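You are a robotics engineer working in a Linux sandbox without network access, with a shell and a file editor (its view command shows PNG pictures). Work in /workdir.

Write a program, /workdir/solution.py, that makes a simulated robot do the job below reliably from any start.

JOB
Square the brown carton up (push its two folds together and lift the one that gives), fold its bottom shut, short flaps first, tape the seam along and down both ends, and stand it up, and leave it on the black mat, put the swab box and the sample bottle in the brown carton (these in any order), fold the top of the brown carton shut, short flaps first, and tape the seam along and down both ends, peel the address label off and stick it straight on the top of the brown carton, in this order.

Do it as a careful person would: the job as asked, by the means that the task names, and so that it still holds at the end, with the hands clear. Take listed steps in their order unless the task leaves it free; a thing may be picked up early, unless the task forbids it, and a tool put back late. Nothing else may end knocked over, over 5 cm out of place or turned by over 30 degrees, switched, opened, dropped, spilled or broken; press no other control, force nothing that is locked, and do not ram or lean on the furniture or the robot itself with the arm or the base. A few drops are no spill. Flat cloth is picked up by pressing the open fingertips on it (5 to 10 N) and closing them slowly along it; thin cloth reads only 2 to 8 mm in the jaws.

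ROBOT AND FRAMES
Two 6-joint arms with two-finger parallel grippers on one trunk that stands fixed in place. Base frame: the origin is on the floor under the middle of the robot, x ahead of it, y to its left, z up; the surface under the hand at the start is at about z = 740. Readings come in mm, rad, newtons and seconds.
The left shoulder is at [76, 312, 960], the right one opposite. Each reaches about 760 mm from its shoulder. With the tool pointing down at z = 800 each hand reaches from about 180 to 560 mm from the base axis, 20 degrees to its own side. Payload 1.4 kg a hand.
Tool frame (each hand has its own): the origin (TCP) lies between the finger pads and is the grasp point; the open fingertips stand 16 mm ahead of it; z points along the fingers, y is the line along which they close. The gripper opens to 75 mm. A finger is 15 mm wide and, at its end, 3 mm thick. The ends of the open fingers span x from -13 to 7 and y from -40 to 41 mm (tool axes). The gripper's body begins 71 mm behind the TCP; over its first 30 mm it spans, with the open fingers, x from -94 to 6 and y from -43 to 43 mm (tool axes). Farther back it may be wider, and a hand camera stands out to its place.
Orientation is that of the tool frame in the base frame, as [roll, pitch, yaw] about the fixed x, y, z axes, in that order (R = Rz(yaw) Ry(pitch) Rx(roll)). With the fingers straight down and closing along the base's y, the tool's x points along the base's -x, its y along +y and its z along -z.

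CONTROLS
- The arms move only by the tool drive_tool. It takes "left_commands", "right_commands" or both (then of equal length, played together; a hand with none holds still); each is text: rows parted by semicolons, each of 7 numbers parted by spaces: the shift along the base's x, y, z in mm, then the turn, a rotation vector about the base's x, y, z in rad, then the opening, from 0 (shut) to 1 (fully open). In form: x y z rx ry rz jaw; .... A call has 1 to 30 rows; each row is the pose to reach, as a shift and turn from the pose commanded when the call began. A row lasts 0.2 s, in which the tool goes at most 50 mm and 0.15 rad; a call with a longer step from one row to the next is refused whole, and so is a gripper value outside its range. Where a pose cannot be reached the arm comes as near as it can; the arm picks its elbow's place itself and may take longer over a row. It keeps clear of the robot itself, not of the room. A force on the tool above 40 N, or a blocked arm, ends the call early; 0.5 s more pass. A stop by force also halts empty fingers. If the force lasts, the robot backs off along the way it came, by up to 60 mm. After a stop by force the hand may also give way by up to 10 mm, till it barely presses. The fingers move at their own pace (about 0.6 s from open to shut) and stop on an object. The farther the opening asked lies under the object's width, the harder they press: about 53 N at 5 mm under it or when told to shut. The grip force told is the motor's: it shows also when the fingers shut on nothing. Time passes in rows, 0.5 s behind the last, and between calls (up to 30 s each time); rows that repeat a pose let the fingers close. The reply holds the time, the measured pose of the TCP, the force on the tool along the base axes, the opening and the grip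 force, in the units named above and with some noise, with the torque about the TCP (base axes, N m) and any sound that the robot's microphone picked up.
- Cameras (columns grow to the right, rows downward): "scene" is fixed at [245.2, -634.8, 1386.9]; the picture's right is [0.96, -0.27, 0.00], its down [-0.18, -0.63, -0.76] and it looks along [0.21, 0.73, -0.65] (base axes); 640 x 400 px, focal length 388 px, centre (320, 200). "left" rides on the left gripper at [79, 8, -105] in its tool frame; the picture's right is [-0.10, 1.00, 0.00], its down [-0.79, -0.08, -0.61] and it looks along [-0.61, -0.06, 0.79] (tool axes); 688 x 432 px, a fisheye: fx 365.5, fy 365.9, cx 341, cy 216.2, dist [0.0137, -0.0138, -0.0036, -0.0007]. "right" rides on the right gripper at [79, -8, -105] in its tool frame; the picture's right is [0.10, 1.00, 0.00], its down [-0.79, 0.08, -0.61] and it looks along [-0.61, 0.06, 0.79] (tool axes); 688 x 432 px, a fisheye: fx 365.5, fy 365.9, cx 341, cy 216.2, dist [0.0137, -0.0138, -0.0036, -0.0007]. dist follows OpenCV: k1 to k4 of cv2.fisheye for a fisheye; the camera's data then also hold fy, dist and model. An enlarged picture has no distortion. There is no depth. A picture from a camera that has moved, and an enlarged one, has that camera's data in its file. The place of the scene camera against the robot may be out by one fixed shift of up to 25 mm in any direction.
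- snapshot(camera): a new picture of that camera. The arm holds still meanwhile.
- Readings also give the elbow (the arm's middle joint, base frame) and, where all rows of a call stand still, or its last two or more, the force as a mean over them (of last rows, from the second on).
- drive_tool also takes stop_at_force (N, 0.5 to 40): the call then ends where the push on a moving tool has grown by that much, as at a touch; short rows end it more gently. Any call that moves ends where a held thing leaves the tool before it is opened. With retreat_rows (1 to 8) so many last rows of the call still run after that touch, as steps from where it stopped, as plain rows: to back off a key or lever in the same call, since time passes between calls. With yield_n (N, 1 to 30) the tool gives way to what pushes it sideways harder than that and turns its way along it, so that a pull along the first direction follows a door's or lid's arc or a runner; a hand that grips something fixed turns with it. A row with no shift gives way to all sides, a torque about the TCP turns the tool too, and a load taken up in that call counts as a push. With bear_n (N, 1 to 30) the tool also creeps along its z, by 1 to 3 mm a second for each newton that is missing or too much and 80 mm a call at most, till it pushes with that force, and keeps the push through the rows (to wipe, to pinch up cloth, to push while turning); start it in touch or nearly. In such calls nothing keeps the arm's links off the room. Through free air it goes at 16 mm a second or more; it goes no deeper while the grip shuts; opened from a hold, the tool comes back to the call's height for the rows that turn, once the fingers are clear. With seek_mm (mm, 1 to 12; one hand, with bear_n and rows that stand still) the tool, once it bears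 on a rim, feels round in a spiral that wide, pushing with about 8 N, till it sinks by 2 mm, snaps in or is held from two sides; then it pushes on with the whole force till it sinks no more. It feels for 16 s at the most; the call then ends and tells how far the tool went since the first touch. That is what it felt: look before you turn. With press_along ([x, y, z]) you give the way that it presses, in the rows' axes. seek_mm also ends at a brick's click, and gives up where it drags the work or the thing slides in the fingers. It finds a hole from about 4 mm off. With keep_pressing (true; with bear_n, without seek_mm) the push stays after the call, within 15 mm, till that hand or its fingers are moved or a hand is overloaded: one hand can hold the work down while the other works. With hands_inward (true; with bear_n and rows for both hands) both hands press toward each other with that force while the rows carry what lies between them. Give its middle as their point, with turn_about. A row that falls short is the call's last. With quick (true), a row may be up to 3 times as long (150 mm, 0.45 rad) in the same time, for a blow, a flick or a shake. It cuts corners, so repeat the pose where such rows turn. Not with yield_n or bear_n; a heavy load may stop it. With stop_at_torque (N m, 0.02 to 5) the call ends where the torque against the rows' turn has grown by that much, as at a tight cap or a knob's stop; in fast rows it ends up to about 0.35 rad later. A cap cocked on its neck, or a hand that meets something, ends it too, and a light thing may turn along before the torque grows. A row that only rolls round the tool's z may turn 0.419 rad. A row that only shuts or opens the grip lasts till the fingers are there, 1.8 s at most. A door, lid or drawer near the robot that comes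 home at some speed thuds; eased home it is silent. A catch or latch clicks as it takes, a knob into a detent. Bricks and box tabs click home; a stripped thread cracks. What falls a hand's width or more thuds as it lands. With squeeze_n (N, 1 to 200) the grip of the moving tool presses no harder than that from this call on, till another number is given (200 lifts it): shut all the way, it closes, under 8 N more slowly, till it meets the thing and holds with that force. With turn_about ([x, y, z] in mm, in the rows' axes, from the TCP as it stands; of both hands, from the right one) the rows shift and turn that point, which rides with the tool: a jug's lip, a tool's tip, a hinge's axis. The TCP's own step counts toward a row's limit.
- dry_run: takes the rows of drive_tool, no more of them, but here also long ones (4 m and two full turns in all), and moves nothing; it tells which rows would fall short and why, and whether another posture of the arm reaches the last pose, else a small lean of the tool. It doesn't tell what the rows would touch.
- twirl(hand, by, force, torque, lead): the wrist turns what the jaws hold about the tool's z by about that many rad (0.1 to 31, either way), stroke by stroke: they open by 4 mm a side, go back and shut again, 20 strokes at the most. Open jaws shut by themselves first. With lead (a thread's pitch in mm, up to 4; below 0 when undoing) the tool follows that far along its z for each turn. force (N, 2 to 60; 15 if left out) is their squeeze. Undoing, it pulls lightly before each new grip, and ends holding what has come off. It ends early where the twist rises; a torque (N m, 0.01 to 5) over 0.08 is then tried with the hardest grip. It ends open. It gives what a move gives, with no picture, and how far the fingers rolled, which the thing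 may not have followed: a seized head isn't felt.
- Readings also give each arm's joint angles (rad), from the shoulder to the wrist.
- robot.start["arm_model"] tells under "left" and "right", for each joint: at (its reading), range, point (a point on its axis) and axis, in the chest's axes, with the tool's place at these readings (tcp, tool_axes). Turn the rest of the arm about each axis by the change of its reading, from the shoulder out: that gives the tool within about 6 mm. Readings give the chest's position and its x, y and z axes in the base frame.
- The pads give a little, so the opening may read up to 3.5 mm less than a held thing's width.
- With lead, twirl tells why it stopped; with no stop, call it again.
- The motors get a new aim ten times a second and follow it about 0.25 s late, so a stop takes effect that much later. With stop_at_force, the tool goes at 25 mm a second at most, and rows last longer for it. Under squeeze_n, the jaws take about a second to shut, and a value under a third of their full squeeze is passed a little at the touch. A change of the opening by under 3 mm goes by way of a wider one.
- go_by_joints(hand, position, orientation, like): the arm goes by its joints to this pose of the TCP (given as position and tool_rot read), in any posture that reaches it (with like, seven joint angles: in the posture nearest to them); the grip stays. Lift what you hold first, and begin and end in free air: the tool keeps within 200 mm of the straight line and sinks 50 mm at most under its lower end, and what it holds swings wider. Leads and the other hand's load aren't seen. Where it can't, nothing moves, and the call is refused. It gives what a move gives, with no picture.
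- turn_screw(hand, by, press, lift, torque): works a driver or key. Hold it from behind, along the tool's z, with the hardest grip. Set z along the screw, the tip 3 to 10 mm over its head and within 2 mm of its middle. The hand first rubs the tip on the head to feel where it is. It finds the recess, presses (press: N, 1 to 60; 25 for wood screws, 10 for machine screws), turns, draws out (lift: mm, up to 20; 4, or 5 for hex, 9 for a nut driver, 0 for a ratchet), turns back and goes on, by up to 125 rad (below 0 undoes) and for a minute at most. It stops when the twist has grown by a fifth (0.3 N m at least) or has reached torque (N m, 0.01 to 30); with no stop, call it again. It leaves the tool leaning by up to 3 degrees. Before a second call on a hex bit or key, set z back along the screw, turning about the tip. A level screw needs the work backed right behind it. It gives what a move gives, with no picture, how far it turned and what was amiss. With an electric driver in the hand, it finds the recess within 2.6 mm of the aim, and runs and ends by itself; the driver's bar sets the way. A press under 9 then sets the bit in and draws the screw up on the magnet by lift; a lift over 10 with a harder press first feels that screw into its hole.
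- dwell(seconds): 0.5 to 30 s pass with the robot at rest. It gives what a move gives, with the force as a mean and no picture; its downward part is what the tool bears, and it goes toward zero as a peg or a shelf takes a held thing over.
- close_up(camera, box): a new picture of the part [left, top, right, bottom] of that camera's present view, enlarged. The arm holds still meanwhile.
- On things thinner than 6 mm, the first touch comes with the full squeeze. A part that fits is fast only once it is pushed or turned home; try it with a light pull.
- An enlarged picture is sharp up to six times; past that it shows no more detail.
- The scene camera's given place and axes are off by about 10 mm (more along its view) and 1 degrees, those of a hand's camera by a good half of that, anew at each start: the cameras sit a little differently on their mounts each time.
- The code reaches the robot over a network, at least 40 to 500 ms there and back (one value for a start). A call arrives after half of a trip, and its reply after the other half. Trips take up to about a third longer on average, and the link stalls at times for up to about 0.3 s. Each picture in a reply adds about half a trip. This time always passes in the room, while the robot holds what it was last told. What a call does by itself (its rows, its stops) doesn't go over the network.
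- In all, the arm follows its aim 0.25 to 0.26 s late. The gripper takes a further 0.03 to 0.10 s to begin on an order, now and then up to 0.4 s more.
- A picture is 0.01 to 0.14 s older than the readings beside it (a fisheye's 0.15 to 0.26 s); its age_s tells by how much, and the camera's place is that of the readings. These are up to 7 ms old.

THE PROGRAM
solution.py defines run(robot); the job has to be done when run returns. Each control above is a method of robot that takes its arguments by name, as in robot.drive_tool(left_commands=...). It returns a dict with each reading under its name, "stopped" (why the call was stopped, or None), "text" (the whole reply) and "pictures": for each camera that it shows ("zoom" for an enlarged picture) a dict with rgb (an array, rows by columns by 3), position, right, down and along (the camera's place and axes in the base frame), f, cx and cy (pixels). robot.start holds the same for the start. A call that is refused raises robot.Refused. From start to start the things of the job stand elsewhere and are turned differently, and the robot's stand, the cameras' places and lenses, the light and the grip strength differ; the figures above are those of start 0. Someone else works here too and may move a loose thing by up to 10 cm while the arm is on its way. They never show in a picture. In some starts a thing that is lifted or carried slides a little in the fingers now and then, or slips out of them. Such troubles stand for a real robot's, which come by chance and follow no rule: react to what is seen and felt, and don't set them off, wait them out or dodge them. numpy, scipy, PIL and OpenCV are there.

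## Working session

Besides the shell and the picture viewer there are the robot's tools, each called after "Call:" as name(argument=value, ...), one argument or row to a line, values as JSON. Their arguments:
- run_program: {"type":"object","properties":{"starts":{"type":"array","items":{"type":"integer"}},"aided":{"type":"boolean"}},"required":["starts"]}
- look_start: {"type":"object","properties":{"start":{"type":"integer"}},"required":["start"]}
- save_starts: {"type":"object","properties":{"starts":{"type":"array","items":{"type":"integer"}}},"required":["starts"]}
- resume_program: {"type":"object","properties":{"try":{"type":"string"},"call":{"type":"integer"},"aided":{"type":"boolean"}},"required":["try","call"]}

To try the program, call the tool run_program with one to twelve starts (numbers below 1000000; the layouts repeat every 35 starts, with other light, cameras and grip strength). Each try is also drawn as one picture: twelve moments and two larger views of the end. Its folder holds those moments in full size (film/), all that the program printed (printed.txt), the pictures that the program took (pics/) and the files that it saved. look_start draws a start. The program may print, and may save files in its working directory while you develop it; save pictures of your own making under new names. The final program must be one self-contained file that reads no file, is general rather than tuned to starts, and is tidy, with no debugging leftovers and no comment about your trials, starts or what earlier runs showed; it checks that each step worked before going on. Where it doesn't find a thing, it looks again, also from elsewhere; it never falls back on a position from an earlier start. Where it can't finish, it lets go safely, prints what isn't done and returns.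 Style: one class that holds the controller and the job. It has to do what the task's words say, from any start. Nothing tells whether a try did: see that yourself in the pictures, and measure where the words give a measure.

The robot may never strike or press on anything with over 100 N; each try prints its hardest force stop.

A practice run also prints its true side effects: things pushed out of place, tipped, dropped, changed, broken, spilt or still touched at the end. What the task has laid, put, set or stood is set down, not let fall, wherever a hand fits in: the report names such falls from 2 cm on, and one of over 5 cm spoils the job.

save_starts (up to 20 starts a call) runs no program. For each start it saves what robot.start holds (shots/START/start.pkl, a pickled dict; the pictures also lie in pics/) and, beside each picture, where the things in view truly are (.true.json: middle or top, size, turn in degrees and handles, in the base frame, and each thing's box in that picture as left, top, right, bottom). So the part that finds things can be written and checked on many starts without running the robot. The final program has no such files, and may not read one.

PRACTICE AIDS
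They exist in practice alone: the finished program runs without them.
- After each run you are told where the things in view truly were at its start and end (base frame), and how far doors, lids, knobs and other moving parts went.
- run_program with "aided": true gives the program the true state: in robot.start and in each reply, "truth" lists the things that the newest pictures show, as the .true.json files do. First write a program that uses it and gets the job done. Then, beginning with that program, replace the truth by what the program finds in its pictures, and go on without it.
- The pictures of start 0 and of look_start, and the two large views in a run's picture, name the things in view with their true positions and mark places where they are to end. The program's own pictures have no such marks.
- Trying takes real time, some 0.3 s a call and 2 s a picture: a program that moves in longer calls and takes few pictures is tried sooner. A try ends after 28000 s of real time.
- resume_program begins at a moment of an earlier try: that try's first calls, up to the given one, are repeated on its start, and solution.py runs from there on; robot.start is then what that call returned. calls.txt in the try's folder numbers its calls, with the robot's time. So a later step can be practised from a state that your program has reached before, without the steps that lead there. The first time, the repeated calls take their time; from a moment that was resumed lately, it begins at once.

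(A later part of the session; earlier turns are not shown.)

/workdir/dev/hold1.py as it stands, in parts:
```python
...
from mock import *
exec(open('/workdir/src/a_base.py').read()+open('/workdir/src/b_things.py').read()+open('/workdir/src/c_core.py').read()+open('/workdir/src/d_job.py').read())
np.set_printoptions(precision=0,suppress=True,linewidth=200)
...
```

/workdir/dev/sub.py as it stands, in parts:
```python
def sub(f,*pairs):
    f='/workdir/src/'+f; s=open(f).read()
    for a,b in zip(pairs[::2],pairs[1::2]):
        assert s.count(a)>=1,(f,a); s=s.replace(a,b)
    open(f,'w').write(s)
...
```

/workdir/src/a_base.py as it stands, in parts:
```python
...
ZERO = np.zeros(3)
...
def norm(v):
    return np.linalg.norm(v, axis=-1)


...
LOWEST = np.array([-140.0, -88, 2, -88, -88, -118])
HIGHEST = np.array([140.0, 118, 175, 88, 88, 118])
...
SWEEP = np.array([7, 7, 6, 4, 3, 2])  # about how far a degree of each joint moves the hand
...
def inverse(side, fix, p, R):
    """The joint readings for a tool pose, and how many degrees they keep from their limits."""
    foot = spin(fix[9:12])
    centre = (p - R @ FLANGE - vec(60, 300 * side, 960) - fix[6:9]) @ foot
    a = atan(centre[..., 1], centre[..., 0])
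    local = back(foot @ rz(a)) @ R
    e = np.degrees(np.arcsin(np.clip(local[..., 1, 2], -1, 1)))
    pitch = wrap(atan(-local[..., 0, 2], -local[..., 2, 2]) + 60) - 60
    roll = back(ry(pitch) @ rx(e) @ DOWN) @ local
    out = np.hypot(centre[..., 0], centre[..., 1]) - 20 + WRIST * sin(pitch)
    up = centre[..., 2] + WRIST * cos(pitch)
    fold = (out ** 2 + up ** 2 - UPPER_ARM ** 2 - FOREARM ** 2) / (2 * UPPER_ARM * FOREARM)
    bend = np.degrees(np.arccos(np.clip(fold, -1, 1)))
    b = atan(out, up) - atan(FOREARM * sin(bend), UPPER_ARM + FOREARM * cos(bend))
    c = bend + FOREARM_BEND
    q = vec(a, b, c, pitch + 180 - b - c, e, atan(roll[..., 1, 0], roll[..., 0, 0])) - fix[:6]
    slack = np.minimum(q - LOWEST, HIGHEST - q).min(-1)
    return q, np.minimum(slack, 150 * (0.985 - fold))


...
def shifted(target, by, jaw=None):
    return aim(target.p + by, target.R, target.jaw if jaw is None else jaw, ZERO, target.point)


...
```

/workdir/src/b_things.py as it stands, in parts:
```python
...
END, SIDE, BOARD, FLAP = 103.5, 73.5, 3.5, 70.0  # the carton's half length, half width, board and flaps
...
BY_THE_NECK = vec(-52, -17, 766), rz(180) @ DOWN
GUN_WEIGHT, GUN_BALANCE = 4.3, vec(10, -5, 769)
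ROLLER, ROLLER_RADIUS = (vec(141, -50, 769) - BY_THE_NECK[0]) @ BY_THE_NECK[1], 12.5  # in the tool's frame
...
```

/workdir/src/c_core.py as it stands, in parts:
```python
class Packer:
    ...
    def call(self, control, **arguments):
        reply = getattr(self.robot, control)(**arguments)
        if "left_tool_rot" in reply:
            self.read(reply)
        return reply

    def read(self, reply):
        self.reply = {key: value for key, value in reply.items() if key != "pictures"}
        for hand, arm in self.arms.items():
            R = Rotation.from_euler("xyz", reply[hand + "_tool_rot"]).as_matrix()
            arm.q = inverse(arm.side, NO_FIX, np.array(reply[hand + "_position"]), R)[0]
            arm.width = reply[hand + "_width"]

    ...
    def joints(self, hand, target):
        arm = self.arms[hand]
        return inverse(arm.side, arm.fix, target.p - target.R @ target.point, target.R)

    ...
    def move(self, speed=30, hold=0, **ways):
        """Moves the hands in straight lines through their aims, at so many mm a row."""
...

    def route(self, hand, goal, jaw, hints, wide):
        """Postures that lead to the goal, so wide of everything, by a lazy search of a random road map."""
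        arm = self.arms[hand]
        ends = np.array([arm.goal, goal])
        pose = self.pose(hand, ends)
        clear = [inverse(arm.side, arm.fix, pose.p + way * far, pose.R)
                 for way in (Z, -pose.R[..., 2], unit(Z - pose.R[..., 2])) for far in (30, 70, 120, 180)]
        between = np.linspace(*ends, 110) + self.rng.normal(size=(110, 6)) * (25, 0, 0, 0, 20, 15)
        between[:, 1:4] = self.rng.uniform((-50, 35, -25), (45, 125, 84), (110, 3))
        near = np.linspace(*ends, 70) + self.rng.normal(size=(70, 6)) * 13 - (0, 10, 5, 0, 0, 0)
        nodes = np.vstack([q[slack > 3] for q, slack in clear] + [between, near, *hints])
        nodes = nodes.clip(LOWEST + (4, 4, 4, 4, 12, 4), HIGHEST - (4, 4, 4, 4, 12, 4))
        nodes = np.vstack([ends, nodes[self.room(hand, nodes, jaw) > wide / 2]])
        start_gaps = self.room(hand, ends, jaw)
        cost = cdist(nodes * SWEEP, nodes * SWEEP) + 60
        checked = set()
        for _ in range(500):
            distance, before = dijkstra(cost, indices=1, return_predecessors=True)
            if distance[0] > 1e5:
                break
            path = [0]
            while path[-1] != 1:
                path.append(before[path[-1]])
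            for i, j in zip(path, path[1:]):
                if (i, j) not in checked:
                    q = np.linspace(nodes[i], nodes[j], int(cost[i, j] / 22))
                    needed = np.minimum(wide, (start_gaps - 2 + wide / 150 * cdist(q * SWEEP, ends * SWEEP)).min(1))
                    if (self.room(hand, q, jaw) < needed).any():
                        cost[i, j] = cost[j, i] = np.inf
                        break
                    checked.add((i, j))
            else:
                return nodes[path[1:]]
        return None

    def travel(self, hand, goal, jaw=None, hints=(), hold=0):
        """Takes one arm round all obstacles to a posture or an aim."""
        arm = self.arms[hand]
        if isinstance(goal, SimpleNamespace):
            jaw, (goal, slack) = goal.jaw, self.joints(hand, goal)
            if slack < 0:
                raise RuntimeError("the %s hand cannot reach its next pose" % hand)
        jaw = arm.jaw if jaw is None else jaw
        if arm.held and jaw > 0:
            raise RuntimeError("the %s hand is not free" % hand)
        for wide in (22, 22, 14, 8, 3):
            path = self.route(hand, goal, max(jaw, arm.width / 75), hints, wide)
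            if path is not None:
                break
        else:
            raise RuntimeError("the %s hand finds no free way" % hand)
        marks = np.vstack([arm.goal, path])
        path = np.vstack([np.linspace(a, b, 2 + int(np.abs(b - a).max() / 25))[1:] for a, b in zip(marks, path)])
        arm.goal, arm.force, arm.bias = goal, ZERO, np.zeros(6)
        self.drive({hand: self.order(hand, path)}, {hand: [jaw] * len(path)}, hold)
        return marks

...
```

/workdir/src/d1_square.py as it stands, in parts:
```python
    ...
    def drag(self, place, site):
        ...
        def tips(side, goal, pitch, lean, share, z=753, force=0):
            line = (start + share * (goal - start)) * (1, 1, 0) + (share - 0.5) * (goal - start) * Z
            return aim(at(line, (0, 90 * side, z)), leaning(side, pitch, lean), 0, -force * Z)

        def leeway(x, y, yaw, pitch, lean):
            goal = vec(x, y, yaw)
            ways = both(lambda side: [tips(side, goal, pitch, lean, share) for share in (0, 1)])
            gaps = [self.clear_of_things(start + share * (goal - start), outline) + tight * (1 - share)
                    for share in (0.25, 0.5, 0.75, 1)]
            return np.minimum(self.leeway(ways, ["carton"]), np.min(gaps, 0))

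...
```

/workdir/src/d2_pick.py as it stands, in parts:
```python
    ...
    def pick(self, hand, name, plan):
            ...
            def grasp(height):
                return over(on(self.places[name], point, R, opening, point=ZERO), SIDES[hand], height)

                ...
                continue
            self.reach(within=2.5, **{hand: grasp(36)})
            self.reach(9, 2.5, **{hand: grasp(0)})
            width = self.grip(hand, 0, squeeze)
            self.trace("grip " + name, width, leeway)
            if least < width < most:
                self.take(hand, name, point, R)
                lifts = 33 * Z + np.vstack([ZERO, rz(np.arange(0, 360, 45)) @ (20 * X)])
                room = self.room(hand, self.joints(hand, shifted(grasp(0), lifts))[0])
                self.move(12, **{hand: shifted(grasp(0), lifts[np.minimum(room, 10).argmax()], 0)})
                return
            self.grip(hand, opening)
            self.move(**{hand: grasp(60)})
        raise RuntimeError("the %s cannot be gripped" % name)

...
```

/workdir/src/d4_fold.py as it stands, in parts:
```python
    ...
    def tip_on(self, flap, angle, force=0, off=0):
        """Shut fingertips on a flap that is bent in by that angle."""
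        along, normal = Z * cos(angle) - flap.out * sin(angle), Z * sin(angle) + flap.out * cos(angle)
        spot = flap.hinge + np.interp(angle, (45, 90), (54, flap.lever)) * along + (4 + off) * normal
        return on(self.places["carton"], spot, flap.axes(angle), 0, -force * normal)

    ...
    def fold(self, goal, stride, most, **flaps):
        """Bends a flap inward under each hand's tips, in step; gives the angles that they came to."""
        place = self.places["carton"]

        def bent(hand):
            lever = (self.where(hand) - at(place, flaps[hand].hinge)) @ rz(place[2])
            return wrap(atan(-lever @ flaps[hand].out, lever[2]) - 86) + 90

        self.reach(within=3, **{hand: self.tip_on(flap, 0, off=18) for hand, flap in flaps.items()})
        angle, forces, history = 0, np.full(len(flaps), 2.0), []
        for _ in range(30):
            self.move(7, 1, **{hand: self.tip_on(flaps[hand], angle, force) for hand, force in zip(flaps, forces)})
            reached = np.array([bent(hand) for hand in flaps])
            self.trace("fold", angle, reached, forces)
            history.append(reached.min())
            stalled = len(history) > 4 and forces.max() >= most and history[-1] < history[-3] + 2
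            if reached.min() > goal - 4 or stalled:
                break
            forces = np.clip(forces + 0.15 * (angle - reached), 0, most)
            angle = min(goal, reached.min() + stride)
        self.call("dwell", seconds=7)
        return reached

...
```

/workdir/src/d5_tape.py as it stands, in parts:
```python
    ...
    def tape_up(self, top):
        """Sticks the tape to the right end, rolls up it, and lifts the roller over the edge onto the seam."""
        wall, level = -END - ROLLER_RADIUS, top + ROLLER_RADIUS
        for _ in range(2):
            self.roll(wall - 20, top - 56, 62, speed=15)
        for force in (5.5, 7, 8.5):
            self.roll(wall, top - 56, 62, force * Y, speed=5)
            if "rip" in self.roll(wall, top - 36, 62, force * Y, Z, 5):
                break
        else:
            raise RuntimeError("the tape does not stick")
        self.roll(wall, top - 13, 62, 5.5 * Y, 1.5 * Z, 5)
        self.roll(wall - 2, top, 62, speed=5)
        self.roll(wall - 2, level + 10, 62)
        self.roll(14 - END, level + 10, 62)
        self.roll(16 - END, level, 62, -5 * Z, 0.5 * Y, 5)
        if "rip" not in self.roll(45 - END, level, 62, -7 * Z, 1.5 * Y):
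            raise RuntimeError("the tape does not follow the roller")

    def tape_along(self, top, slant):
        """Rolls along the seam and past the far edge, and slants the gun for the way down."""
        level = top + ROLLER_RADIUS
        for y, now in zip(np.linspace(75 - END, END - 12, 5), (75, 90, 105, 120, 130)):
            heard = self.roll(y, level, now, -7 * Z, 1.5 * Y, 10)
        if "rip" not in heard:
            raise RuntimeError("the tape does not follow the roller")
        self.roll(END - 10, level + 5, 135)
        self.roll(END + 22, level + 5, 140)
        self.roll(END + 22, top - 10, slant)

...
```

```bash
cd /workdir; cat src/d6_load.py src/d7_label.py src/d9_work.py src/e_run.py; cat src/hook.py; cat dev/strip.py
```

```text
    # ------------------------------------------------------------------------- filling

    @staticmethod
    def stowing(name, place, pitch, low, high):
        """The way of the left hand with a thing, from above the carton's flaps down to its floor."""
        if name == "box":
            stages = ((6, 980, high), (14, 886, (low + high) / 2), (22, 826, low), (22, 786, low))
            return [on(place, vec(x, 0, z + 0.1 * low), ry(-tilt) @ rz(-90) @ leaning(1, pitch, 0), point=ZERO)
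                    for x, z, tilt in stages]
        stages = ((-20, 1008, 1), (-28, 919, 0.5), (-35, 874, 0), (-35, 824, 0))
        return [on(place, vec(x, 0, z), leaning(1, pitch + share * (high - pitch), 0), point=ZERO)
                for x, z, share in stages]

    def stowing_leeway(self, name, *settings):
        return 3 * np.min([self.joints("left", target)[1] for target in self.stowing(name, *settings)], 0)

    def loading_site(self):
        """The free place on the mat, nearest to the taping site, where the left hand reaches down into the carton."""
        mat = self.places["mat"]

        def leeway(x, y, yaw):
            site = vec(x, y, yaw)
            overhang = np.maximum(mat[0] - 66 - x, y - mat[1] - 85)
            return np.min([self.site_leeway(site) - 5, self.stowing_leeway("box", site, 0, 18, 34), 25 - 0.6 * overhang,
                           self.stowing_leeway("bottle", site, 10, 0, 34)], 0)

        site, leeway = self.choose(leeway, self.places["carton"], (mat[0] - 90, mat[1] - 85, -12),
                                   (mat[0] + 66, mat[1] + 120, 8))
        self.trace("plan", site, leeway)
        return site

    def plan_grip(self, name, free):
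        """The left hand's grip on the box or the bottle, and its leeway; unless free, one that suits the carton."""
        place, (off, height) = self.places[name], HANDLES[name]
        toward = wrap(atan(place[1] - 300, place[0] - 60) - place[2])

        def grip(heading, pitch, lean, along):
            return vec(along * cos(heading), along * sin(heading), height), rz(heading) @ leaning(1, pitch, lean)

        def plan(heading, pitch, turn, lean, along):
            return self.choose(lambda *settings: self.grasp_leeway("left", name, place, *grip(*settings)),
                               (heading, pitch, 0, off), (heading - turn, 0, -lean, off - 1.8 * along),
                               (heading + turn, 60 if free else 12, lean, off + along), 12)

        if name == "bottle":
            plans = [plan(toward, 10, 100, 0, 0)]
        else:
            plans = [plan(heading, 0, 0, 16 * free, 26 * free)
                     for heading in sorted((0, 180), key=lambda heading: abs(wrap(heading - toward)))]
        settings, leeway = max(plans, key=lambda plan: min(plan[1], 10))
        self.trace("plan", name, free, settings, leeway)
        return grip(*settings), leeway

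    def fetch(self, *names):
        """Moves to a handier spot what stands on the mat, or cannot be gripped upright where it stands."""
        for name in names:
            self.find("left", name)
            on_mat = (2 * np.abs(self.places[name] - self.places["mat"])[:2] < MAT_SIZE).all()
            if on_mat or self.plan_grip(name, False)[1] < 3:
                self.pick("left", name, lambda: self.plan_grip(name, True)[0])
                self.put("left", self.near_spot())

    def inside(self, name):
        """Looks down into the carton; tells whether the thing's colour shows there."""
        place = self.places["carton"]
        view = self.look("left", at(place, 790 * Z), distance=(300, 400), steep=(76, 88))
        opening = project(view.eye, at(place, block(140, 200, BOTTOM, BOTTOM)[:4])).astype(np.int32)
        within = cv2.fillConvexPoly(np.zeros((HEIGHT, WIDTH), np.uint8), opening, 1) > 0
        count = (evidence(view, "green" if name == "box" else "shaded blue")[within] > 0).sum()
        self.trace("inside", [view], [("brown", TALL, 1)], place, count)
        return count > 150

    def stow(self, name):
        """Puts a thing down in the carton."""
        if name not in self.solids and self.inside(name):
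            return
        self.fetch(name)
        self.pick("left", name, lambda: self.plan_grip(name, False)[0])
        place, pitch = self.places["carton"], np.degrees(np.arcsin(-self.arms["left"].held[2][2, 0]))
        tilts, leeway = self.choose(lambda *tilts: self.stowing_leeway(name, place, pitch, *tilts),
                                    (10, 20), (8, 10), (22, 40))
        self.trace("plan", tilts, leeway)
        way = self.stowing(name, place, pitch, *tilts)
        self.travel("left", way[0])
        for target in way[:3]:
            self.reach(15, 3, left=target)
            self.trace("stow")
        self.lower("left", shifted(way[3], 2 * Z))
        self.trace("down", self.lag("left"))
        self.release("left", 0.72 if name == "box" else 0.66)
        self.move(15, 1, left=way[2::-1])
        self.trace("out")
        if not self.inside(name):
            raise RuntimeError("the %s is not in the carton" % name)

    def near_spot(self):
        """A free spot for what the left hand holds, where it can be taken again with an upright grip."""
        mat, (name, point, R) = self.places["mat"], self.arms["left"].held
        upright = rz(atan(R[1, 1], R[0, 1]) - 90) @ leaning(1, 8, 0)

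        def leeway(x, y, yaw):
            place = vec(x, y, yaw)
            return np.min([self.free_spot(name, place) - 10]
                          + [self.grasp_leeway("left", name, place, point, axes) for axes in (R, upright)], 0)

        spot, leeway = self.choose(leeway, (430, mat[1] + 305, 0), (280, mat[1] + 245, -180), (520, mat[1] + 340, 180))
        self.trace("plan", spot, leeway)
        return spot

    # ------------------------------------------------------------------------- labelling

    def peel(self):
        """Takes the label by the end that stands off its feeder, and draws it off upward.

        The shut fingers point at the feeder's edge, so that the label bends up there and is not kinked.
        """
        def stops(pitch, heading, across):
            x, z = -10 * sin(pitch), 10 * cos(pitch) + 2
            stages = ((-80, 70, 0.4), (-45, 15, 0.4), (-38, 0, 0.4), (x - 1, 1, 0.4), (x, z, 0.15), (x, z, 0),
                      (52, 113, 0), (15, 150, 0))
            return [on(self.places["label"], at(vec(FEEDER_EDGE, across, heading), vec(x, 0, 815 + z)),
                       rz(heading) @ leaning(1, pitch, 0) @ rz(-90), jaw) for x, z, jaw in stages]

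        self.park("right")
        for _ in range(4):
            settings, leeway = self.choose(lambda *settings: self.leeway({"left": stops(*settings)}, ["label"]),
                                           (58, 0, 0), (38, 0, -24), (66, 14, 0), 12)
            self.trace("plan", settings, leeway)
            self.travel("left", stops(*settings)[0], hold=1)
            if self.locate("left", "label"):
                break
        else:
            raise RuntimeError("the label does not stay in its place")
        way = stops(*settings)
        self.move(15, left=way[1])
        self.reach(10, left=way[2])
        self.reach(6, left=way[3])
        self.trace("at label")
        self.move(2, 1, left=way[4])
        self.trace("half")
        self.drive({"left": [self.arms["left"].ordered] * 4}, {"left": [0.1, 0.05, 0.02, 0]}, 4, squeeze_n=200)
        self.trace("shut")
        self.arms["left"].cargo = grid((-20, 20), [0], (35, 65, 95), [24])
        self.move(7, left=way[6:])
        self.trace("peeled")

    def see_label(self):
        """How the label hangs in the left hand, as the right camera sees it: its offset, its free length, its turn."""
        arm, pose = self.arms["left"], self.pose("left")
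        cargo, arm.cargo = arm.cargo, arm.cargo[:0]
        view = self.look("right", self.where("left", 125 * Z), distance=(250, 350), steep=(45, 75), inward=(55, 110))
        arm.cargo = cargo

        def corners(x):
            across, free, turn, droop = np.moveaxis(x[..., None], -2, 0)
            sheet = vec(np.array([-1, 1, 1, -1] * 2) * LABEL_SIZE[1] / 2, 0, free * np.array([0, 0, 1, 1] * 2))
            sheet = sheet @ back(rx(droop[..., 0]) @ ry(turn[..., 0])) + across[..., None] * X
            return pose.p + (TIP + sheet) @ pose.R.T

        found = climb(lambda x: cover(view, "white", project(view.eye, corners(x))[:, None]),
                      vec(0, 100, 0, 0), (40, 15, 25, 25), self.rng)[0]
        share = fill([view], [("white", corners(found), 1)], ZERO)[0]
        self.trace("held label", [view], [("white", corners(found), 1)], ZERO, found, share)
        if share < 0.6:
            arm.cargo = cargo[:0]
            raise RuntimeError("the label is not in the hand")
        return found[:3]

    def pad(self, side, y, z=0, force=0):
        """Shut fingertips over the middle line of the carton's top."""
        return on(self.places["carton"], vec(0, y, TOP + z), leaning(side, 12, 40), 0, -force * Z)

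    def stick(self):
        """Lowers the label on the top, free end first; the right hand presses that, and the left one slips off."""
        place, R = self.places["carton"], rz(-90) @ leaning(1, 62, 0) @ rz(-90)
        hover = on(place, vec(0, 10, TOP + 100), R, 0)
        self.travel("left", hover)
        self.reach(left=hover)
        across, free, turn = self.see_label()

        def tips(z, out=0, jaw=0):
            y = np.sqrt(free ** 2 - min(z, 62) ** 2 * (out == 0)) - LABEL_SIZE[0] / 2 - 2 + out
            return on(place, vec(0, y, TOP + z), R @ ry(-turn), jaw, point=TIP + across * X)

        self.travel("right", self.pad(-1, -75, 70))
        self.reach(10, left=tips(78))
        self.move(5, 2, left=[tips(z) for z in (62, 48, 34, 20, 9)])
        self.trace("label down")
        self.reach(within=3, right=self.pad(-1, -28, 22))
        self.move(6, 3, right=[self.pad(-1, -28), self.pad(-1, -28, force=10)])
        self.release("left", 0.12)
        self.move(5, left=[tips(z, out, 0.12) for z, out in ((10, 14), (12, 29), (15, 49), (35, 74))])
        self.move(8, right=[self.pad(-1, -28), self.pad(-1, -28, 45)])
        self.trace("label free")

    def smooth(self):
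        """Presses the label's middle, then wipes it toward both ends at once, so that the carton is not dragged."""
        self.bring(left=self.pad(1, 70, 45), right=self.pad(-1, -28, 45))
        self.reach(within=3, right=self.pad(-1, 0, 15))
        self.move(5, right=[self.pad(-1, 0, z, force) for z, force in ((0, 0), (0, 10), (0, 10), (0, 0), (15, 0))])
        self.reach(within=3, **both(lambda side: self.pad(side, 20 * side, 15)))
        stroke = ((20, 0, 0), (20, 0, 8), (54, 0, 8), (54, 0, 0), (60, 45, 0))
        self.move(5, 1, **both(lambda side: [self.pad(side, y * side, z, force) for y, z, force in stroke]))

    def label_on_top(self):
        """Looks at the carton; gives the label's place in the carton's frame, or None if it is not on the top."""
        self.see_carton(SHUT)
        carton, shape = self.places["carton"], [("white", block(*LABEL_SIZE[::-1], TOP, TOP), 1)]
        place = self.fit(self.views, shape, carton, (50, 60, 40))[0]
        self.trace("label", self.views, shape, place, (place - carton) @ rz(carton[2]), fill(self.views, shape, place))
        off = (place - carton) @ rz(carton[2])
        return off if fill(self.views, shape, place)[0] > 0.6 and (np.abs(off[:2]) < (45, 60)).all() else None

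    def label(self):
        left = self.arms["left"]
        if not len(left.cargo) and self.label_on_top() is None:
            self.peel()
        if len(left.cargo):
            self.stick()
        self.smooth()
        off = self.label_on_top()
        if off is None or (np.abs(off) > (33, 44, 8)).any():
            raise RuntimeError("the label does not lie straight on the top")

    # ------------------------------------------------------------------------- the job

    def bring_to_taping_site(self):
        self.see_carton(TALL)
        self.slide(self.taping_site(), TALL)

    def settle_on_mat(self):
        """Slides the carton in if a corner stands over the mat's edge."""
        place, mat = self.places["carton"], self.places["mat"]
        if (np.abs(at(place, SHUT) - mat * (1, 1, 0))[:, :2] > np.array(MAT_SIZE) / 2 - 1).any():
            self.slide(mat + (place - mat).clip((-45, -65, 0), (45, 65, 0)), SHUT, (12, 12, 6))

    def close(self, top):
        if self.taped != top:
            self.fold_long(top)
            self.tape(top)
        self.check_tape(top)

    def steps(self):
        return [("survey the table", self.survey),
                ("bring the contents near", lambda: self.fetch(*HANDLES)),
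                ("square the carton up", self.square),
                ("lay the tape gun ready", self.stage_gun),
                ("stand the carton on end", self.stand),
                ("fold the short bottom flaps", lambda: self.fold_short(BOTTOM)),
                ("fold and tape the long bottom flaps", lambda: self.close(BOTTOM)),
                ("stand the carton up", self.turn_over),
                ("put the swab box in", lambda: self.stow("box")),
                ("put the sample bottle in", lambda: self.stow("bottle")),
                ("slide the carton back", self.bring_to_taping_site),
                ("fold the short top flaps", lambda: self.fold_short(TOP)),
                ("fold and tape the long top flaps", lambda: self.close(TOP)),
                ("leave the carton on the mat", self.settle_on_mat),
                ("stick the label on", self.label),
                ("put the tape gun back", self.return_gun)]

    def withdraw(self, hand):
        """Stops pressing, frees fingers that are shut on the carton and lifts the hand out of the things."""
        arm, pose = self.arms[hand], self.pose(hand)
        arm.goal, arm.force, arm.bias = arm.q, ZERO, np.zeros(6)
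        if arm.held and arm.width < GRIPS[arm.held[0]][2][0] - 4:
            name, point, R = arm.held
            axes = pose.R @ R.T
            self.places[name] = vec(*(pose.p - axes @ (point * (1, 1, 0)))[:2], atan(axes[1, 0], axes[0, 0]))
            self.release(hand, 0)
        elif not len(arm.cargo) and arm.jaw == 0 and arm.width > 2:
            self.release(hand, min(1, arm.width / 75 + 0.2))
        lifts = aim(pose.p + np.arange(0, 180, 15)[:, None] * Z, pose.R, point=ZERO)
        q, slack = self.joints(hand, lifts)
        enough = (self.room(hand, q, ignore=["arm"]) > 12) | np.r_[slack[1:] < 0, True]
        self.move(10, **{hand: aim(lifts.p[enough.argmax()], pose.R, point=ZERO)})

    def put_away(self, hand):
        """Sets what the hand holds down where it came from, and parks the arm."""
        arm = self.arms[hand]
        if arm.held:
            self.put(hand, self.places[arm.held[0]])
        self.park(hand)
        self.rest(hand)

    def recover(self):
        """Brings both arms to rest, clear of everything."""
        if "mat" in self.places:
            for _ in range(3):
                if all([self.attempt(lambda: action(hand)) for action in (self.withdraw, self.put_away) for hand in SIDES]):
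                    break
        if "gun" in self.homes and not self.arms["right"].held:
            self.attempt(lambda: self.find("right", "gun"))

    @staticmethod
    def attempt(action):
        try:
            action()
        except Exception as trouble:
            print("Trouble:", trouble)
            return False
        return True

    def give_up(self):
        """Leaves the label on its feeder and the gun in its place."""
        if len(self.arms["left"].cargo) and not self.arms["left"].held:
            self.travel("left", on(self.places["label"], vec(-50, -20, 880), leaning(1, 58, 0) @ rz(-90)))
            self.release("left", 0.5)
        if "gun" in self.homes and abs(wrap(self.places["gun"][2] - self.homes["gun"][2])) > 15:
            self.return_gun()

    def persist(self, step):
        """Each step looks at how things stand, so one that fails can be begun again once the hands are free."""
        for _ in range(5):
            if self.attempt(step):
                return True
            self.recover()
            if any(arm.held for arm in self.arms.values()):
                break
        return False

    def work(self):
        steps = self.steps()
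        for number, (_, step) in enumerate(steps):
            if not self.persist(step):
                self.attempt(self.give_up)
                print("Not done: " + "; ".join(name for name, _ in steps[number:]))
                break
        self.recover()


def run(robot):
    Packer(robot).work()
RESUME, FIRST, LAST = None, 0, 99
def _attempt(action):
    try: action()
    except Exception as e:
        print('TROUBLE', '<'.join(f.name for f in traceback.extract_tb(e.__traceback__)[:0:-1] if f.name not in ('<lambda>','go')), repr(e)[:150]); _attempt.n += 1
        if not isinstance(e, RuntimeError): print(*traceback.format_exc().splitlines()[-7:], sep='\n')
        return False
    return True
_attempt.n = 0
Packer.attempt = staticmethod(_attempt)
def run(robot):
    sys.stdout = open('log.txt', 'w', buffering=1); t0 = time.process_time()
    if RESUME: self = dload(robot, RESUME)
    else:
        self = Packer(robot); self.n = 0; self.T = {t['name']: t for t in robot.start.get('truth') or []}
        self.lensinfo = {h: {k: v for k, v in robot.start['pictures'][h].items() if k != 'rgb'} for h in SIDES}
    PREP
    def wrapped(k, name, step):
        def go():
            step(); dsave(self, 'step%d' % k); print('DONE', k, name, 'call', self.n, 'time', self.reply['time'])
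            if k == 0: surveyed(self)
        return name, go
    steps = [wrapped(k, *s) for k, s in enumerate(self.steps()) if FIRST <= k <= LAST]
    Packer.steps = lambda self: steps
    self.work()
    print('END calls', self.n, 'cpu %.0f' % (time.process_time() - t0), 'time', self.reply['time'], 'troubles', _attempt.n, 'MB', __import__('resource').getrusage(0).ru_maxrss // 1024)
def surveyed(self):
    V = self.views
    S = [(n, self.places[n]) for n in ('mat', 'flat', 'gun', 'box', 'bottle', 'label')]; draw(self, V, S, 'survey')
    if 'black mat' not in self.T: return
    o = ['mat' + fmt(self.places['mat'] - vec(*self.T['black mat']['top'][:2], 0)), 'flat' + fmt(self.places['flat'] - tplace(self, 'brown carton', (70, 0, 0), 90)), 'apex', *[fmt((a.apexes - project(a.mount, APEXES)).ravel()) if a.apexes is not None else None for a in self.arms.values()]]
    for n, tn, dy in (('gun', 'red tape gun', 0), ('box', 'swab box', 0), ('bottle', 'sample bottle', 0), ('label', 'address label', 90)):
        p = self.places[n]; e = p - tplace(self, tn, dyaw=dy); e[2] = wrap(e[2], 180 if n == 'box' else 360) * (n != 'bottle'); o.append(n + fmt(e))
    print(*o)
import ast, glob, re
src = ''.join(open(f).read() for f in sorted(glob.glob('/workdir/src/[a-e]*_*.py')))
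lines = src.split('\n'); drop = set()
for node in ast.walk(ast.parse(src)):
    if isinstance(node, (ast.Expr, ast.Assign)):
        text = lines[node.lineno - 1].strip()
        if text.startswith(('self.trace(', 'self.reply = ')) or text.endswith('# dev'): drop |= set(range(node.lineno, node.end_lineno + 1))
out = '\n'.join(l for k, l in enumerate(lines, 1) if k not in drop)
ast.parse(out); open('/workdir/solution.py', 'w').write(out)
```

```bash
cd /workdir; cat src/z_dev.py | cut -c1-260; ls runs | tail -30; cat dev/lay.py | head -60; df -h /workdir | tail -1; nproc; free -g | head -2
```

```text
# ================================================================ DEV
import sys, pickle, time, traceback
np.set_printoptions(precision=1, suppress=True, linewidth=200)
_call = Packer.call
SHAPES['mat'] = [('dark', block(*MAT_SIZE, MAT_TOP, MAT_TOP), 1)]
def _dcall(self, control, **a):
    self.n += 1; q0 = [x.q for x in self.arms.values()]
    try: r = _call(self, control, **a)
    except Exception as e:
        print('   REFUSED', self.n, control, str(e)[:200]); raise
    for t in r.get('truth') or []: self.T[t['name']] = dict(t, n=self.n)
    known = ('stops so far', 'time', 'left_', 'right_', 'chest', 'left joints allow', 'right joints allow', 'taken')
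    for l in r['text'].split('\n'):
        if l and not l.startswith(known) and 'times; it has' not in l and 'heard: rip' != l.strip(): print('   [%d] %s' % (self.n, l[:230]), *([fmt(x) for x in q0 + [a.q for a in self.arms.values()]] if not l.startswith('heard') else []))
    return r
Packer.call = _dcall
def rel(self, p):
    """true base position -> my frame"""
    M = self.T['black mat']['top']; p = np.array(p, float)
    return at(self.places['mat'], p - (M[0], M[1], 0))
def tplace(self, name, off=(0, 0, 0), dyaw=0):
    t = self.T.get(name)
    if t is None or 'black mat' not in self.T: return np.full(3, np.nan)
    p = rel(self, np.array(t['centre']) + rz(t['yaw']) @ np.array(off, float))
    return vec(p[0], p[1], wrap(t['yaw'] + dyaw + self.places['mat'][2]))
def draw(self, views, shapes, name, scale=.5):
    ims = []
    for v in views:
        im = v.rgb[..., ::-1].clip(0, 255).astype('u1').copy(); im[v.hidden] = im[v.hidden] // 2 + np.array([40, 0, 40], 'u1')
        for shape, place in shapes:
            for k, c, w in (SHAPES[shape] if isinstance(shape, str) else shape):
                if w > 0: cv2.polylines(im, [cv2.convexHull(project(v.eye, at(place, c)).clip(-3e3, 3e3).round().astype('i4'))], True, (0, 255, 0), 1, cv2.LINE_AA)
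        ims.append(cv2.resize(im[20:520, 60:940], None, fx=scale, fy=scale, interpolation=cv2.INTER_AREA))
    while len(ims) > 4 and len(ims) % 4: ims.append(ims[0] * 0)
    cv2.imwrite(name + '.jpg', np.vstack([np.hstack(ims[i:i + 4]) for i in range(0, len(ims), 4)]))
def dsave(self, name):
    d = {k: v for k, v in self.__dict__.items() if k not in ('robot', 'views')}
    d['arms'] = {h: {k: v for k, v in vars(a).items() if k != 'lens'} for h, a in self.arms.items()}
    d['lensinfo'] = self.lensinfo
    pickle.dump(d, open(name + '.pkl', 'wb'))
def dload(robot, path):
    d = pickle.load(open(path, 'rb')); self = Packer.__new__(Packer); self.__dict__.update(d); self.robot = robot; self.taped = d.get('taped')
    self.arms = {h: SimpleNamespace(**a) for h, a in d['arms'].items()}
    for h, p in d['lensinfo'].items():
        self.arms[h].lens = cv2.fisheye.initUndistortRectifyMap(np.array([[p['f'], 0, p['cx']], [0, p['fy'], p['cy']], [0, 0, 1]]), np.array(p['dist'], float), np.eye(3), np.array([[FOCAL, 0, MIDDLE[0]], [0, FOCAL, MIDDLE[1]], [0, 0, 1]]), (WIDTH, HEIGHT), cv2
    return self
def cstate(self):
    o = []
    for n, t in sorted(self.T.items()):
        if n.startswith('brown carton ') and 'now' in t and n.split()[2] + n.split()[3] != 'rightwall' and n.split()[2] + n.split()[3] != 'backwall' and (abs(t['now']) > 2.5):
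            o.append(''.join(x[0] for x in n.split()[2:4]).upper() + ('=' if t.get('n') == self.n else '~') + '%d' % t['now'])
    t = self.T.get('address label')
    if t and t.get('n') == self.n and 'gun' in self.places and self.n > 300 and len(self.arms['left'].cargo) + (abs(t['centre'][2] - 815) > 1): o = ['L', fmt(rel(self, t['centre'])), 'y%d t%d' % (t['yaw'], t['tilt']), fmt(t['foot_top_z'])]
    t = self.T.get('brown carton')
    return ('C%s%s y%d t%d ' % ('=' if t.get('n') == self.n else '~', rel(self, t['centre']).round().astype(int), t['yaw'], t['tilt']) if t else '') + ' '.join(o)
def fmt(x):
    if isinstance(x, (np.ndarray, list, tuple)): return '(' + ' '.join(fmt(y) for y in x) + ')'
    return '%.0f' % x if isinstance(x, (float, np.floating)) and abs(x) > 3 else '%.1f' % x if isinstance(x, (float, np.floating)) else str(x)
def keep(self, tag, views, place):
    V = [dict(hand=v.hand, eye=v.eye, png=cv2.imencode('.jpg', v.rgb.clip(0, 255).astype('u1'), [1, 97, 7, 0x111111])[1], hidden=np.packbits(v.hidden),
              off=[float(np.median((t - u)[200:300, 400:600])) for t, u in zip(tones_of(v.rgb.astype('f4')), v.tones.astype('f4'))]) for v in views]
    T = {n: (t, rel(self, t.get('centre') or t.get('top'))) for n, t in self.T.items() if 'black mat' in self.T and (t.get('centre') or t.get('top'))}
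    pickle.dump(dict(V=V, T=T, place=place, n=self.n, mat=self.places['mat']), open('k%02d_%s.pkl' % (self.sheet, tag.replace(' ', '_')), 'wb'))
def tones_of(rgb):
    tone = np.log(cv2.GaussianBlur(rgb, (0, 0), 0.9) + 2); return tone[..., 0] - tone[..., 1], tone[..., 1] - tone[..., 2], tone.mean(2)
def unkeep(path):
    d = pickle.load(open(path, 'rb')); V = []
    for v in d['V']:
        rgb = cv2.imdecode(v['png'], 1).astype('f4'); r, y, l = (t - np.float32(o) for t, o in zip(tones_of(rgb), v['off']))
        V.append(SimpleNamespace(hand=v['hand'], eye=v['eye'], rgb=rgb.astype('u1'), tones=np.array([r, y, l], 'f2'), hidden=np.unpackbits(v['hidden']).reshape(HEIGHT, WIDTH) > 0, maps={}, sums={}))
    d['V'] = V; return SimpleNamespace(**d)
def trace(self, tag, *a):
    if a and isinstance(a[0], list) and isinstance(a[0][0], SimpleNamespace):
        self.sheet = getattr(self, 'sheet', 0) + 1
        draw(self, a[0], [(a[1], a[2]), ('mat', self.places['mat'])], 'v%02d_%s' % (self.sheet, tag.replace(' ', '_'))); keep(self, tag, a[0], a[2]); a = a[2:]
        print(self.n, tag, *map(fmt, a), cstate(self) if 'black mat' in self.T else ''); return
    if tag in ('site', 'drag', 'plan'): print(self.n, tag, *map(fmt, a)); return
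    print(self.n, tag, *map(fmt, a), *('%s%s F%s' % (h[0], fmt(self.where(h)), fmt(np.round(self.reply[h + '_ft_force']).astype(int))) for h in SIDES), cstate(self) if 'black mat' in self.T else '')
Packer.trace = trace
_move = Packer.move
FINE = False
def _dmove(self, speed=30, hold=0, **ways):
    if not FINE: return _move(self, speed, hold, **ways)
    ways = {h: w if isinstance(w, list) else [w] for h, w in ways.items()}; heard = ''
    for k in range(max(map(len, ways.values()))):
        heard += _move(self, speed, hold, **{h: w[min(k, len(w) - 1)] for h, w in ways.items()}); self.trace('  fine')
    return heard
Packer.move = _dmove
_travel = Packer.travel
PATHS = False
def _dtravel(self, hand, *a, **k):
    marks = _travel(self, hand, *a, **k)
    if PATHS:
        print(self.n, 'travel', hand, 'lag', fmt(self.lag(hand)), 'F', fmt(np.array(self.reply[hand + '_ft_force'])), cstate(self))
        for p, q in zip(marks, marks[1:]):
            Q = np.linspace(p, q, 9); pose = self.pose(hand, Q); print('     ', fmt(q), fmt((pose.p + pose.R @ TIP)[[4, 8]]), fmt(self.room(hand, Q)))
    return marks
Packer.travel = _dtravel
088_start4
088_start6
088_start7
088_start9
089_start11
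090_start2
091_start7
092_start10
092_start12
092_start14
092_start16
092_start3
092_start6
092_start9
093_start10
093_start12
093_start15
093_start16
093_start17
093_start18
093_start19
093_start20
093_start21
093_start22
093_start23
093_start6
094_start17
095_start21
096_start21
097_start21
exec(open("/workdir/dev/ld.py").read())
import json
def truth(n):
    T={}
    for f in sorted(glob.glob('/workdir/shots/%d/pics/*.true.json'%n)):
        j=json.load(open(f))
        for t in (j if isinstance(j,list) else j.get('things',[])): T[t['name']]=t
    return T
def lay(n):
    T=truth(n); P=Packer(Mock(n)); P.trace=lambda *a:None; P.n=0; P.T={}
    M=T.get('black mat'); P.places['mat']=vec(*M['top'][:2],0); P.furnish()
    for k,tn,dy in (('gun','red tape gun',0),('box','swab box',0),('bottle','sample bottle',0),('label','address label',90)):
        t=T.get(tn)
        if t: P.note(k,vec(*t['centre'][:2],wrap(t['yaw']+dy) if k!='bottle' else 0))
        elif k=='gun': P.note(k,P.places['mat']+(29,-310,5))
    t=T.get('brown carton') or dict(centre=[M['top'][0]-5,M['top'][1]+70,0],yaw=-90); P.places['flat']=vec(*(np.array(t['centre'])+rz(t['yaw'])@vec(70,0,0))[:2],wrap(t['yaw']+90))
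    P.homes={"gun":P.places["gun"]}; return P
if __name__=='__main__':
    for n in range(35):
        try: P=lay(n)
        except Exception as e: print(n,repr(e)); continue
        m=P.places['mat']; print(n,fmt(m[:2]),*[k[:3]+fmt(P.places[k]) for k in('flat','gun','box','bottle','label') if k in P.places])
/dev/vda        252G  3.8G   78G   5% /
2
               total        used        free      shared  buff/cache   available
Mem:               3           0           3           0           0           3
```

```bash
cd /workdir; for d in runs/093_*; do echo -n "${d##*_} "; grep -E '^[0-9]+ roll' $d/log.txt | awk '{ if ($0 ~ /rip/) {n=gsub(/rip/,"rip"); printf "%d", n} else printf "."; if ($0 ~ /snap|cut/) printf "S" }'; echo; grep END $d/log.txt; done; grep -E '^[0-9]+ roll' runs/093_start6/log.txt | head -16 | cut -c1-170
```

```text
start10 ..111...11111....111...1111111...1.1...111...1111111...111.
END calls 583 cpu 57 time 1173.1 troubles 2 MB 281
start12 ..111...1111111...1.1...2S1S1...1111111...1.1.
END calls 552 cpu 50 time 1059.7 troubles 3 MB 278
start15 ..111...1111.....111...1111111...111...111...1111111...1.1.
END calls 621 cpu 55 time 1144.0 troubles 2 MB 279
start16 ..111...1111111...1.1...111...1111111...1.1.
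END calls 587 cpu 52 time 1150.8 troubles 2 MB 278
start17 ..111...1111111...1.1...111...1111111...111.
END calls 518 cpu 51 time 1004.0 troubles 1 MB 277
start18 ..111...1111111...1.1...2S1S1...1111111...1.1.
END calls 538 cpu 57 time 1028.3 troubles 1 MB 279
start19 ..111...1111111...1.1...111...1111111...1.1.
END calls 517 cpu 46 time 1122.7 troubles 0 MB 276
start20 ...11...1111111...1.1...11S1...1111111...1.1.
END calls 518 cpu 54 time 1096.3 troubles 1 MB 365
start21 
END calls 325 cpu 44 time 659.6 troubles 5 MB 279
start22 ...11...1111111...1.1...2S1S1...1111111...1.1.
END calls 492 cpu 53 time 983.2 troubles 0 MB 280
start23 ..111...1111111...111...111...1111111...1.1.
END calls 506 cpu 48 time 1061.9 troubles 0 MB 279
start6 ..11....111....S
END calls 290 cpu 39 time 632.5 troubles 9 MB 275
201 roll -136 860 62 (1.9 1.4 -1.3) (0.0 -0.1)  l(410 -71 913) F(1 -1 22) r(435 -328 1015) F(0 0 -2) C=[340 -72 863] y-89 t90 BB=90 FB=90 LB=92 LW=89 RB=91
202 roll -136 860 62 (1.1 0.5 0.4) (-0.0 -0.1)  l(410 -71 913) F(0 0 22) r(435 -327 1013) F(0 0 -2) C=[340 -72 863] y-89 t90 BB=90 FB=90 LB=92 LW=89 RB=91
203 roll -116 860 62 (0.9 -8 -7) (0.3 0.2) heard: rip l(410 -71 913) F(1 0 23) r(435 -305 1016) F(1 -7 -5) C=[340 -72 863] y-89 t90 BB=90 FB=90 LB=92 LW=89 RB=91
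204 roll -116 880 62 (-2.1 -8 -4) (0.2 0.6) heard: rip l(410 -71 913) F(0 0 22) r(437 -304 1033) F(0 -5 -5) C=[340 -72 863] y-89 t90 BB=90 FB=90 LB=92 LW=89 RB=91
205 roll -116 903 62 (-5 -8 -4) (-0.1 1.0)  l(410 -71 913) F(0 0 22) r(438 -305 1055) F(-1 -5 -2) C=[340 -72 863] y-89 t90 BB=90 FB=90 LB=92 LW=89 RB=91
206 roll -118 916 62 (1.2 2.6 10) (-0.3 0.1)  l(410 -72 913) F(0 0 22) r(434 -311 1060) F(0 1 -5) C=[340 -72 863] y-89 t90 BB=90 FB=90 LB=92 LW=89 RB=91
207 roll -118 938 62 (-0.7 -0.4 4) (0.1 0.1)  l(410 -71 913) F(0 0 22) r(436 -308 1088) F(1 0 -6) C=[340 -72 863] y-89 t90 BB=90 FB=90 LB=92 LW=89 RB=91
208 roll -90 938 62 (1.0 -0.8 0.7) (0.3 -0.1)  l(410 -72 913) F(0 0 22) r(435 -279 1092) F(-2 -1 -5) C=[340 -72 863] y-89 t90 BB=90 FB=90 LB=92 LW=89 RB=91
209 roll -88 928 62 (-0.6 0.8 0.7) (0.4 0.4) heard: rip l(410 -71 913) F(-1 0 22) r(435 -277 1083) F(-1 -1 1) C=[340 -72 863] y-89 t90 BB=90 FB=90 LB=92 LW=89 RB=91
210 roll -58 928 62 (2.3 -0.8 1.8) (0.9 0.2) heard: rip l(410 -71 913) F(0 0 22) r(433 -246 1082) F(-1 -1 3) C=[340 -72 863] y-89 t90 BB=90 FB=90 LB=92 LW=89 RB=92
213 roll -28 928 75 (1.9 -7 1.3) (1.0 -0.2) heard: rip l(230 393 1017) F(1 1 1) r(433 -176 1103) F(-2 -1 2) C=[340 -72 863] y-89 t90 BB=90 FB=90 LB=92 LW=89 RB=92
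214 roll 1.5 928 90 (-1.0 -9 0.8) (1.1 0.0)  l(230 393 1017) F(2 0 1) r(433 -100 1118) F(0 0 4) C=[340 -72 863] y-89 t90 BB=90 FB=90 LB=92 LW=89 RB=92
215 roll 32 928 105 (-5 -6 0.7) (1.2 0.6)  l(230 393 1017) F(1 1 1) r(432 -25 1122) F(-1 -2 2) C=[340 -72 863] y-89 t90 BB=90 FB=90 LB=92 LW=89 RB=91
216 roll 62 928 120 (-5 -5 1.0) (0.7 0.6)  l(230 393 1017) F(1 0 1) r(430 50 1114) F(0 -2 4) C=[340 -72 863] y-89 t90 BB=90 FB=90 LB=92 LW=89 RB=91
217 roll 92 928 130 (-5 -2.8 0.9) (1.1 0.5) heard: snap l(230 393 1017) F(0 1 1) r(428 109 1102) F(-2 -4 3) C=[340 -72 863] y-89 t90 BB=90 FB=90 LB=92 LW=89 RB=91
```

```bash
cd /workdir; cat dev/sub.py; cat > /tmp/e1.py <<'EOF'
exec(open('/workdir/dev/sub.py').read())
sub('a_base.py', '''    return q, np.minimum(slack, 150 * (0.985 - fold))
''', '''    unstretched = 0.985 - fold  # a nearly straight arm sways
    return q, np.minimum(slack, np.minimum(150 * unstretched, 65 * unstretched))
''')
sub('c_core.py', '''    def route(self, hand, goal, jaw, hints, wide):
        """Postures that lead to the goal, so wide of everything, by a lazy search of a random road map."""
        arm = self.arms[hand]
        ends = np.array([arm.goal, goal])
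        pose = self.pose(hand, ends)
''', '''    def route(self, hand, goal, jaw, hints, wide, leash):
        """Postures that lead to the goal, so wide of everything, by a lazy search of a random road map.

        The hand strays from the box between its start and its goal by no more than the leash.
        """
        arm = self.arms[hand]
        ends = np.array([arm.goal, goal])
        pose = self.pose(hand, ends)

        def room(q):
            stray = np.abs(self.pose(hand, q).p - pose.p.mean(0)) - np.ptp(pose.p, axis=0) / 2
            return np.minimum(self.room(hand, q, jaw), wide + leash - stray.max(-1))

''', '''        nodes = nodes.clip(LOWEST + (4, 4, 4, 4, 12, 4), HIGHEST - (4, 4, 4, 4, 12, 4))
        nodes = np.vstack([ends, nodes[self.room(hand, nodes, jaw) > wide / 2]])
        start_gaps = self.room(hand, ends, jaw)
''', '''        nodes = nodes.clip(LOWEST + (4, 4, 36, 4, 12, 4), HIGHEST - (4, 4, 4, 4, 12, 4))
        nodes = np.vstack([ends, nodes[room(nodes) > wide / 2]])
        start_gaps = room(ends)
''', '''                    if (self.room(hand, q, jaw) < needed).any():
''', '''                    if (room(q) < needed).any():
''', '''        for wide in (22, 22, 14, 8, 3):
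            path = self.route(hand, goal, max(jaw, arm.width / 75), hints, wide)
''', '''        opening = max(jaw, arm.width / 75)
        leashed = [(22, leash) for leash in (50, 70, 100, 140)] if arm.held else []
        for wide, leash in leashed + [(wide, np.inf) for wide in (22, 22, 14, 8, 3)]:
            path = self.route(hand, goal, opening, hints, wide, leash)
''', '''        path = np.vstack([np.linspace(a, b, 2 + int(np.abs(b - a).max() / 25))[1:] for a, b in zip(marks, path)])
        arm.goal, arm.force, arm.bias = goal, ZERO, np.zeros(6)
''', '''        path = np.vstack([self.paced(hand, start, end, opening) for start, end in zip(marks, path)])
        arm.goal, arm.force, arm.bias = goal, ZERO, np.zeros(6)
''', '''    def travel(self, hand, goal, jaw=None, hints=(), hold=0):
''', '''    def paced(self, hand, start, end, jaw):
        """Rows from one posture to another: short near both ends, near obstacles, and where the arm is stretched."""
        length, shares = norm((end - start) * SWEEP), np.linspace(0, 1, 41)
        q = np.linspace(start, end, 41)
        paces = np.min([self.room(hand, q, jaw), 2 * q[:, 2] - 55, 22 + length * (0.5 - np.abs(shares - 0.5)) / 2], 0)
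        rows = np.r_[0, np.cumsum(length / 40 / np.minimum(paces[1:], paces[:-1]).clip(18, 60))]
        shares = np.interp(np.linspace(0, rows[-1], 2 + int(rows[-1]))[1:], rows, shares)
        return start + shares[:, None] * (end - start)

    def travel(self, hand, goal, jaw=None, hints=(), hold=0):
''')
sub('d4_fold.py', '''        self.call("dwell", seconds=7)
''', '''        self.move(7, 33, **{hand: self.tip_on(flaps[hand], pushed, force) for hand, force in zip(flaps, used)})
''') if False else None
sub('d4_fold.py', '''            self.move(7, 1, **{hand: self.tip_on(flaps[hand], angle, force) for hand, force in zip(flaps, forces)})
''', '''            pushes = {hand: self.tip_on(flaps[hand], angle, force) for hand, force in zip(flaps, forces)}
            self.move(7, 1, **pushes)
''', '''        self.call("dwell", seconds=7)
''', '''        self.move(7, 29, **pushes)
''')
sub('d1_square.py', '''[tips(side, goal, pitch, lean, share) for share in (0, 1)])''', '''[tips(side, goal, pitch, lean, share, z) for share in (0, 1.1) for z in (753, 790)])''')
sub('d2_pick.py', '''                room = self.room(hand, self.joints(hand, shifted(grasp(0), lifts))[0])
                self.move(12, **{hand: shifted(grasp(0), lifts[np.minimum(room, 10).argmax()], 0)})
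''', '''                q, slack = self.joints(hand, shifted(grasp(0), lifts))
                best = (np.minimum(self.room(hand, q), 10) + 30 * np.minimum(slack, 0)).argmax()
                self.move(12, **{hand: shifted(grasp(0), lifts[best], 0)})
''')
sub('d5_tape.py', '''        self.roll(16 - END, level, 62, -5 * Z, 0.5 * Y, 5)
        if "rip" not in self.roll(45 - END, level, 62, -7 * Z, 1.5 * Y):
            raise RuntimeError("the tape does not follow the roller")
''', '''        self.roll(16 - END, level, 62, -7 * Z, 0.5 * Y, 5)
        self.lay(level, 45 - END)

    def lay(self, level, goal):
        """Rolls on along the seam; where no tape is heard to unroll, it goes back and presses harder."""
        def roll(y, force, pull):
            return self.roll(y, level, np.interp(y, (45 - END, END - 42, END - 12), (62, 120, 130)), -force * Z, pull * Y)

        for force in PRESSES:
            if force > PRESSES[0]:
                roll(max(goal - 60, 14 - END), force, -1.5)
            if "rip" in roll(goal, force, 1.5):
                return
        raise RuntimeError("the tape does not follow the roller")
''', '''        for y, now in zip(np.linspace(75 - END, END - 12, 5), (75, 90, 105, 120, 130)):
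            heard = self.roll(y, level, now, -7 * Z, 1.5 * Y, 10)
        if "rip" not in heard:
            raise RuntimeError("the tape does not follow the roller")
''', '''        for y in np.linspace(75 - END, END - 12, 5):
            self.lay(level, y)
''')
sub('b_things.py', '''GUN_WEIGHT, GUN''', '''PRESSES = 9, 12, 15  # of the roller on the seam, try by try
GUN_WEIGHT, GUN''')
EOF
python3 /tmp/e1.py; ./res -; grep -n -B12 -A6 'lower' runs/093_start16/log.txt | cut -c1-200 | head -80
```

```text
def sub(f,*pairs):
    f='/workdir/src/'+f; s=open(f).read()
    for a,b in zip(pairs[::2],pairs[1::2]):
        assert s.count(a)>=1,(f,a); s=s.replace(a,b)
    open(f,'w').write(s)
def between(f,a,b,new):
    f='/workdir/src/'+f; s=open(f).read(); i=s.index(a); j=s.index(b,i+1) if b else len(s)
    open(f,'w').write(s[:i]+new+s[j:])
2280 solution.py
123-242 see (462 -47 -5) 0 (782 728) (1.0 0.9) C=[532 -51 794] y-97 t90 BB=90 FB~90 LB=90 LW=87 RB=90
124-242 plan tape (0 0 0)
125-DONE 7 stand the carton up call 242 time 500.2
126-242 plan box False (0.0 8 0.0 12) 12
127-243 plan box False (0.0 8 0.0 12) 12
128-245 locate box (543 181 -12) (-3 -6 1.6) 0.9 0.9 C=[532 -51 794] y-97 t90 BB=90 FB=90 LB=90 LW=87 RB~90
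129-247 locate box (541 181 -12) (-1.7 0.1 0.0) 0.9 1.0 C=[532 -51 794] y-97 t90 BB=90 FB=90 LB=90 LW=87 RB~90
130-250 grip box 44 12 l(554 178 759) F(-4 0 1) r(243 -324 981) F(1 1 0) C=[532 -51 794] y-97 t90 BB=90 FB=90 LB=90 LW=87 RB~90
131-251 plan (12 25) 25
132-253 stow l(473 -49 966) F(-2 3 -3) r(243 -324 981) F(0 0 0) C=[532 -51 794] y-97 t90 BB=90 FB=90 LB~90 LW=87 RB=90
133-254 stow l(480 -51 871) F(-6 6 -2) r(243 -324 981) F(1 0 0) C=[532 -51 794] y-97 t90 BB=90 FB=90 LB~90 LW=87 RB=90
134-255 stow l(486 -50 811) F(-4 3 -1) r(243 -324 981) F(1 0 0) C=[532 -51 794] y-97 t90 BB=90 FB=90 LB=90 LW=87 RB=90
135:260 plan lower 9 -10
136-261 down (-2.3 -17 -6) l(490 -33 794) F(-6 5 6) r(243 -324 981) F(0 1 -1) C=[532 -49 798] y-97 t90 BB=90 FB=90 LB=90 LW=87 RB=90
137-264 out l(476 -49 967) F(5 -6 2) r(242 -324 981) F(1 0 0) C=[532 -51 794] y-97 t90 BB=90 FB=90 LB=89 LW=87 RB~89
138-266 inside (462 -47 -5) 5614 C=[531 -51 794] y-97 t90 BB=90 FB~90 LB=89 LW=87 RB=89
139-DONE 8 put the swab box in call 266 time 543.5
140-266 plan bottle False (19 9 0.0 0.0) -4
141-266 plan bottle True (-96 39 0.0 0.0) 12
```

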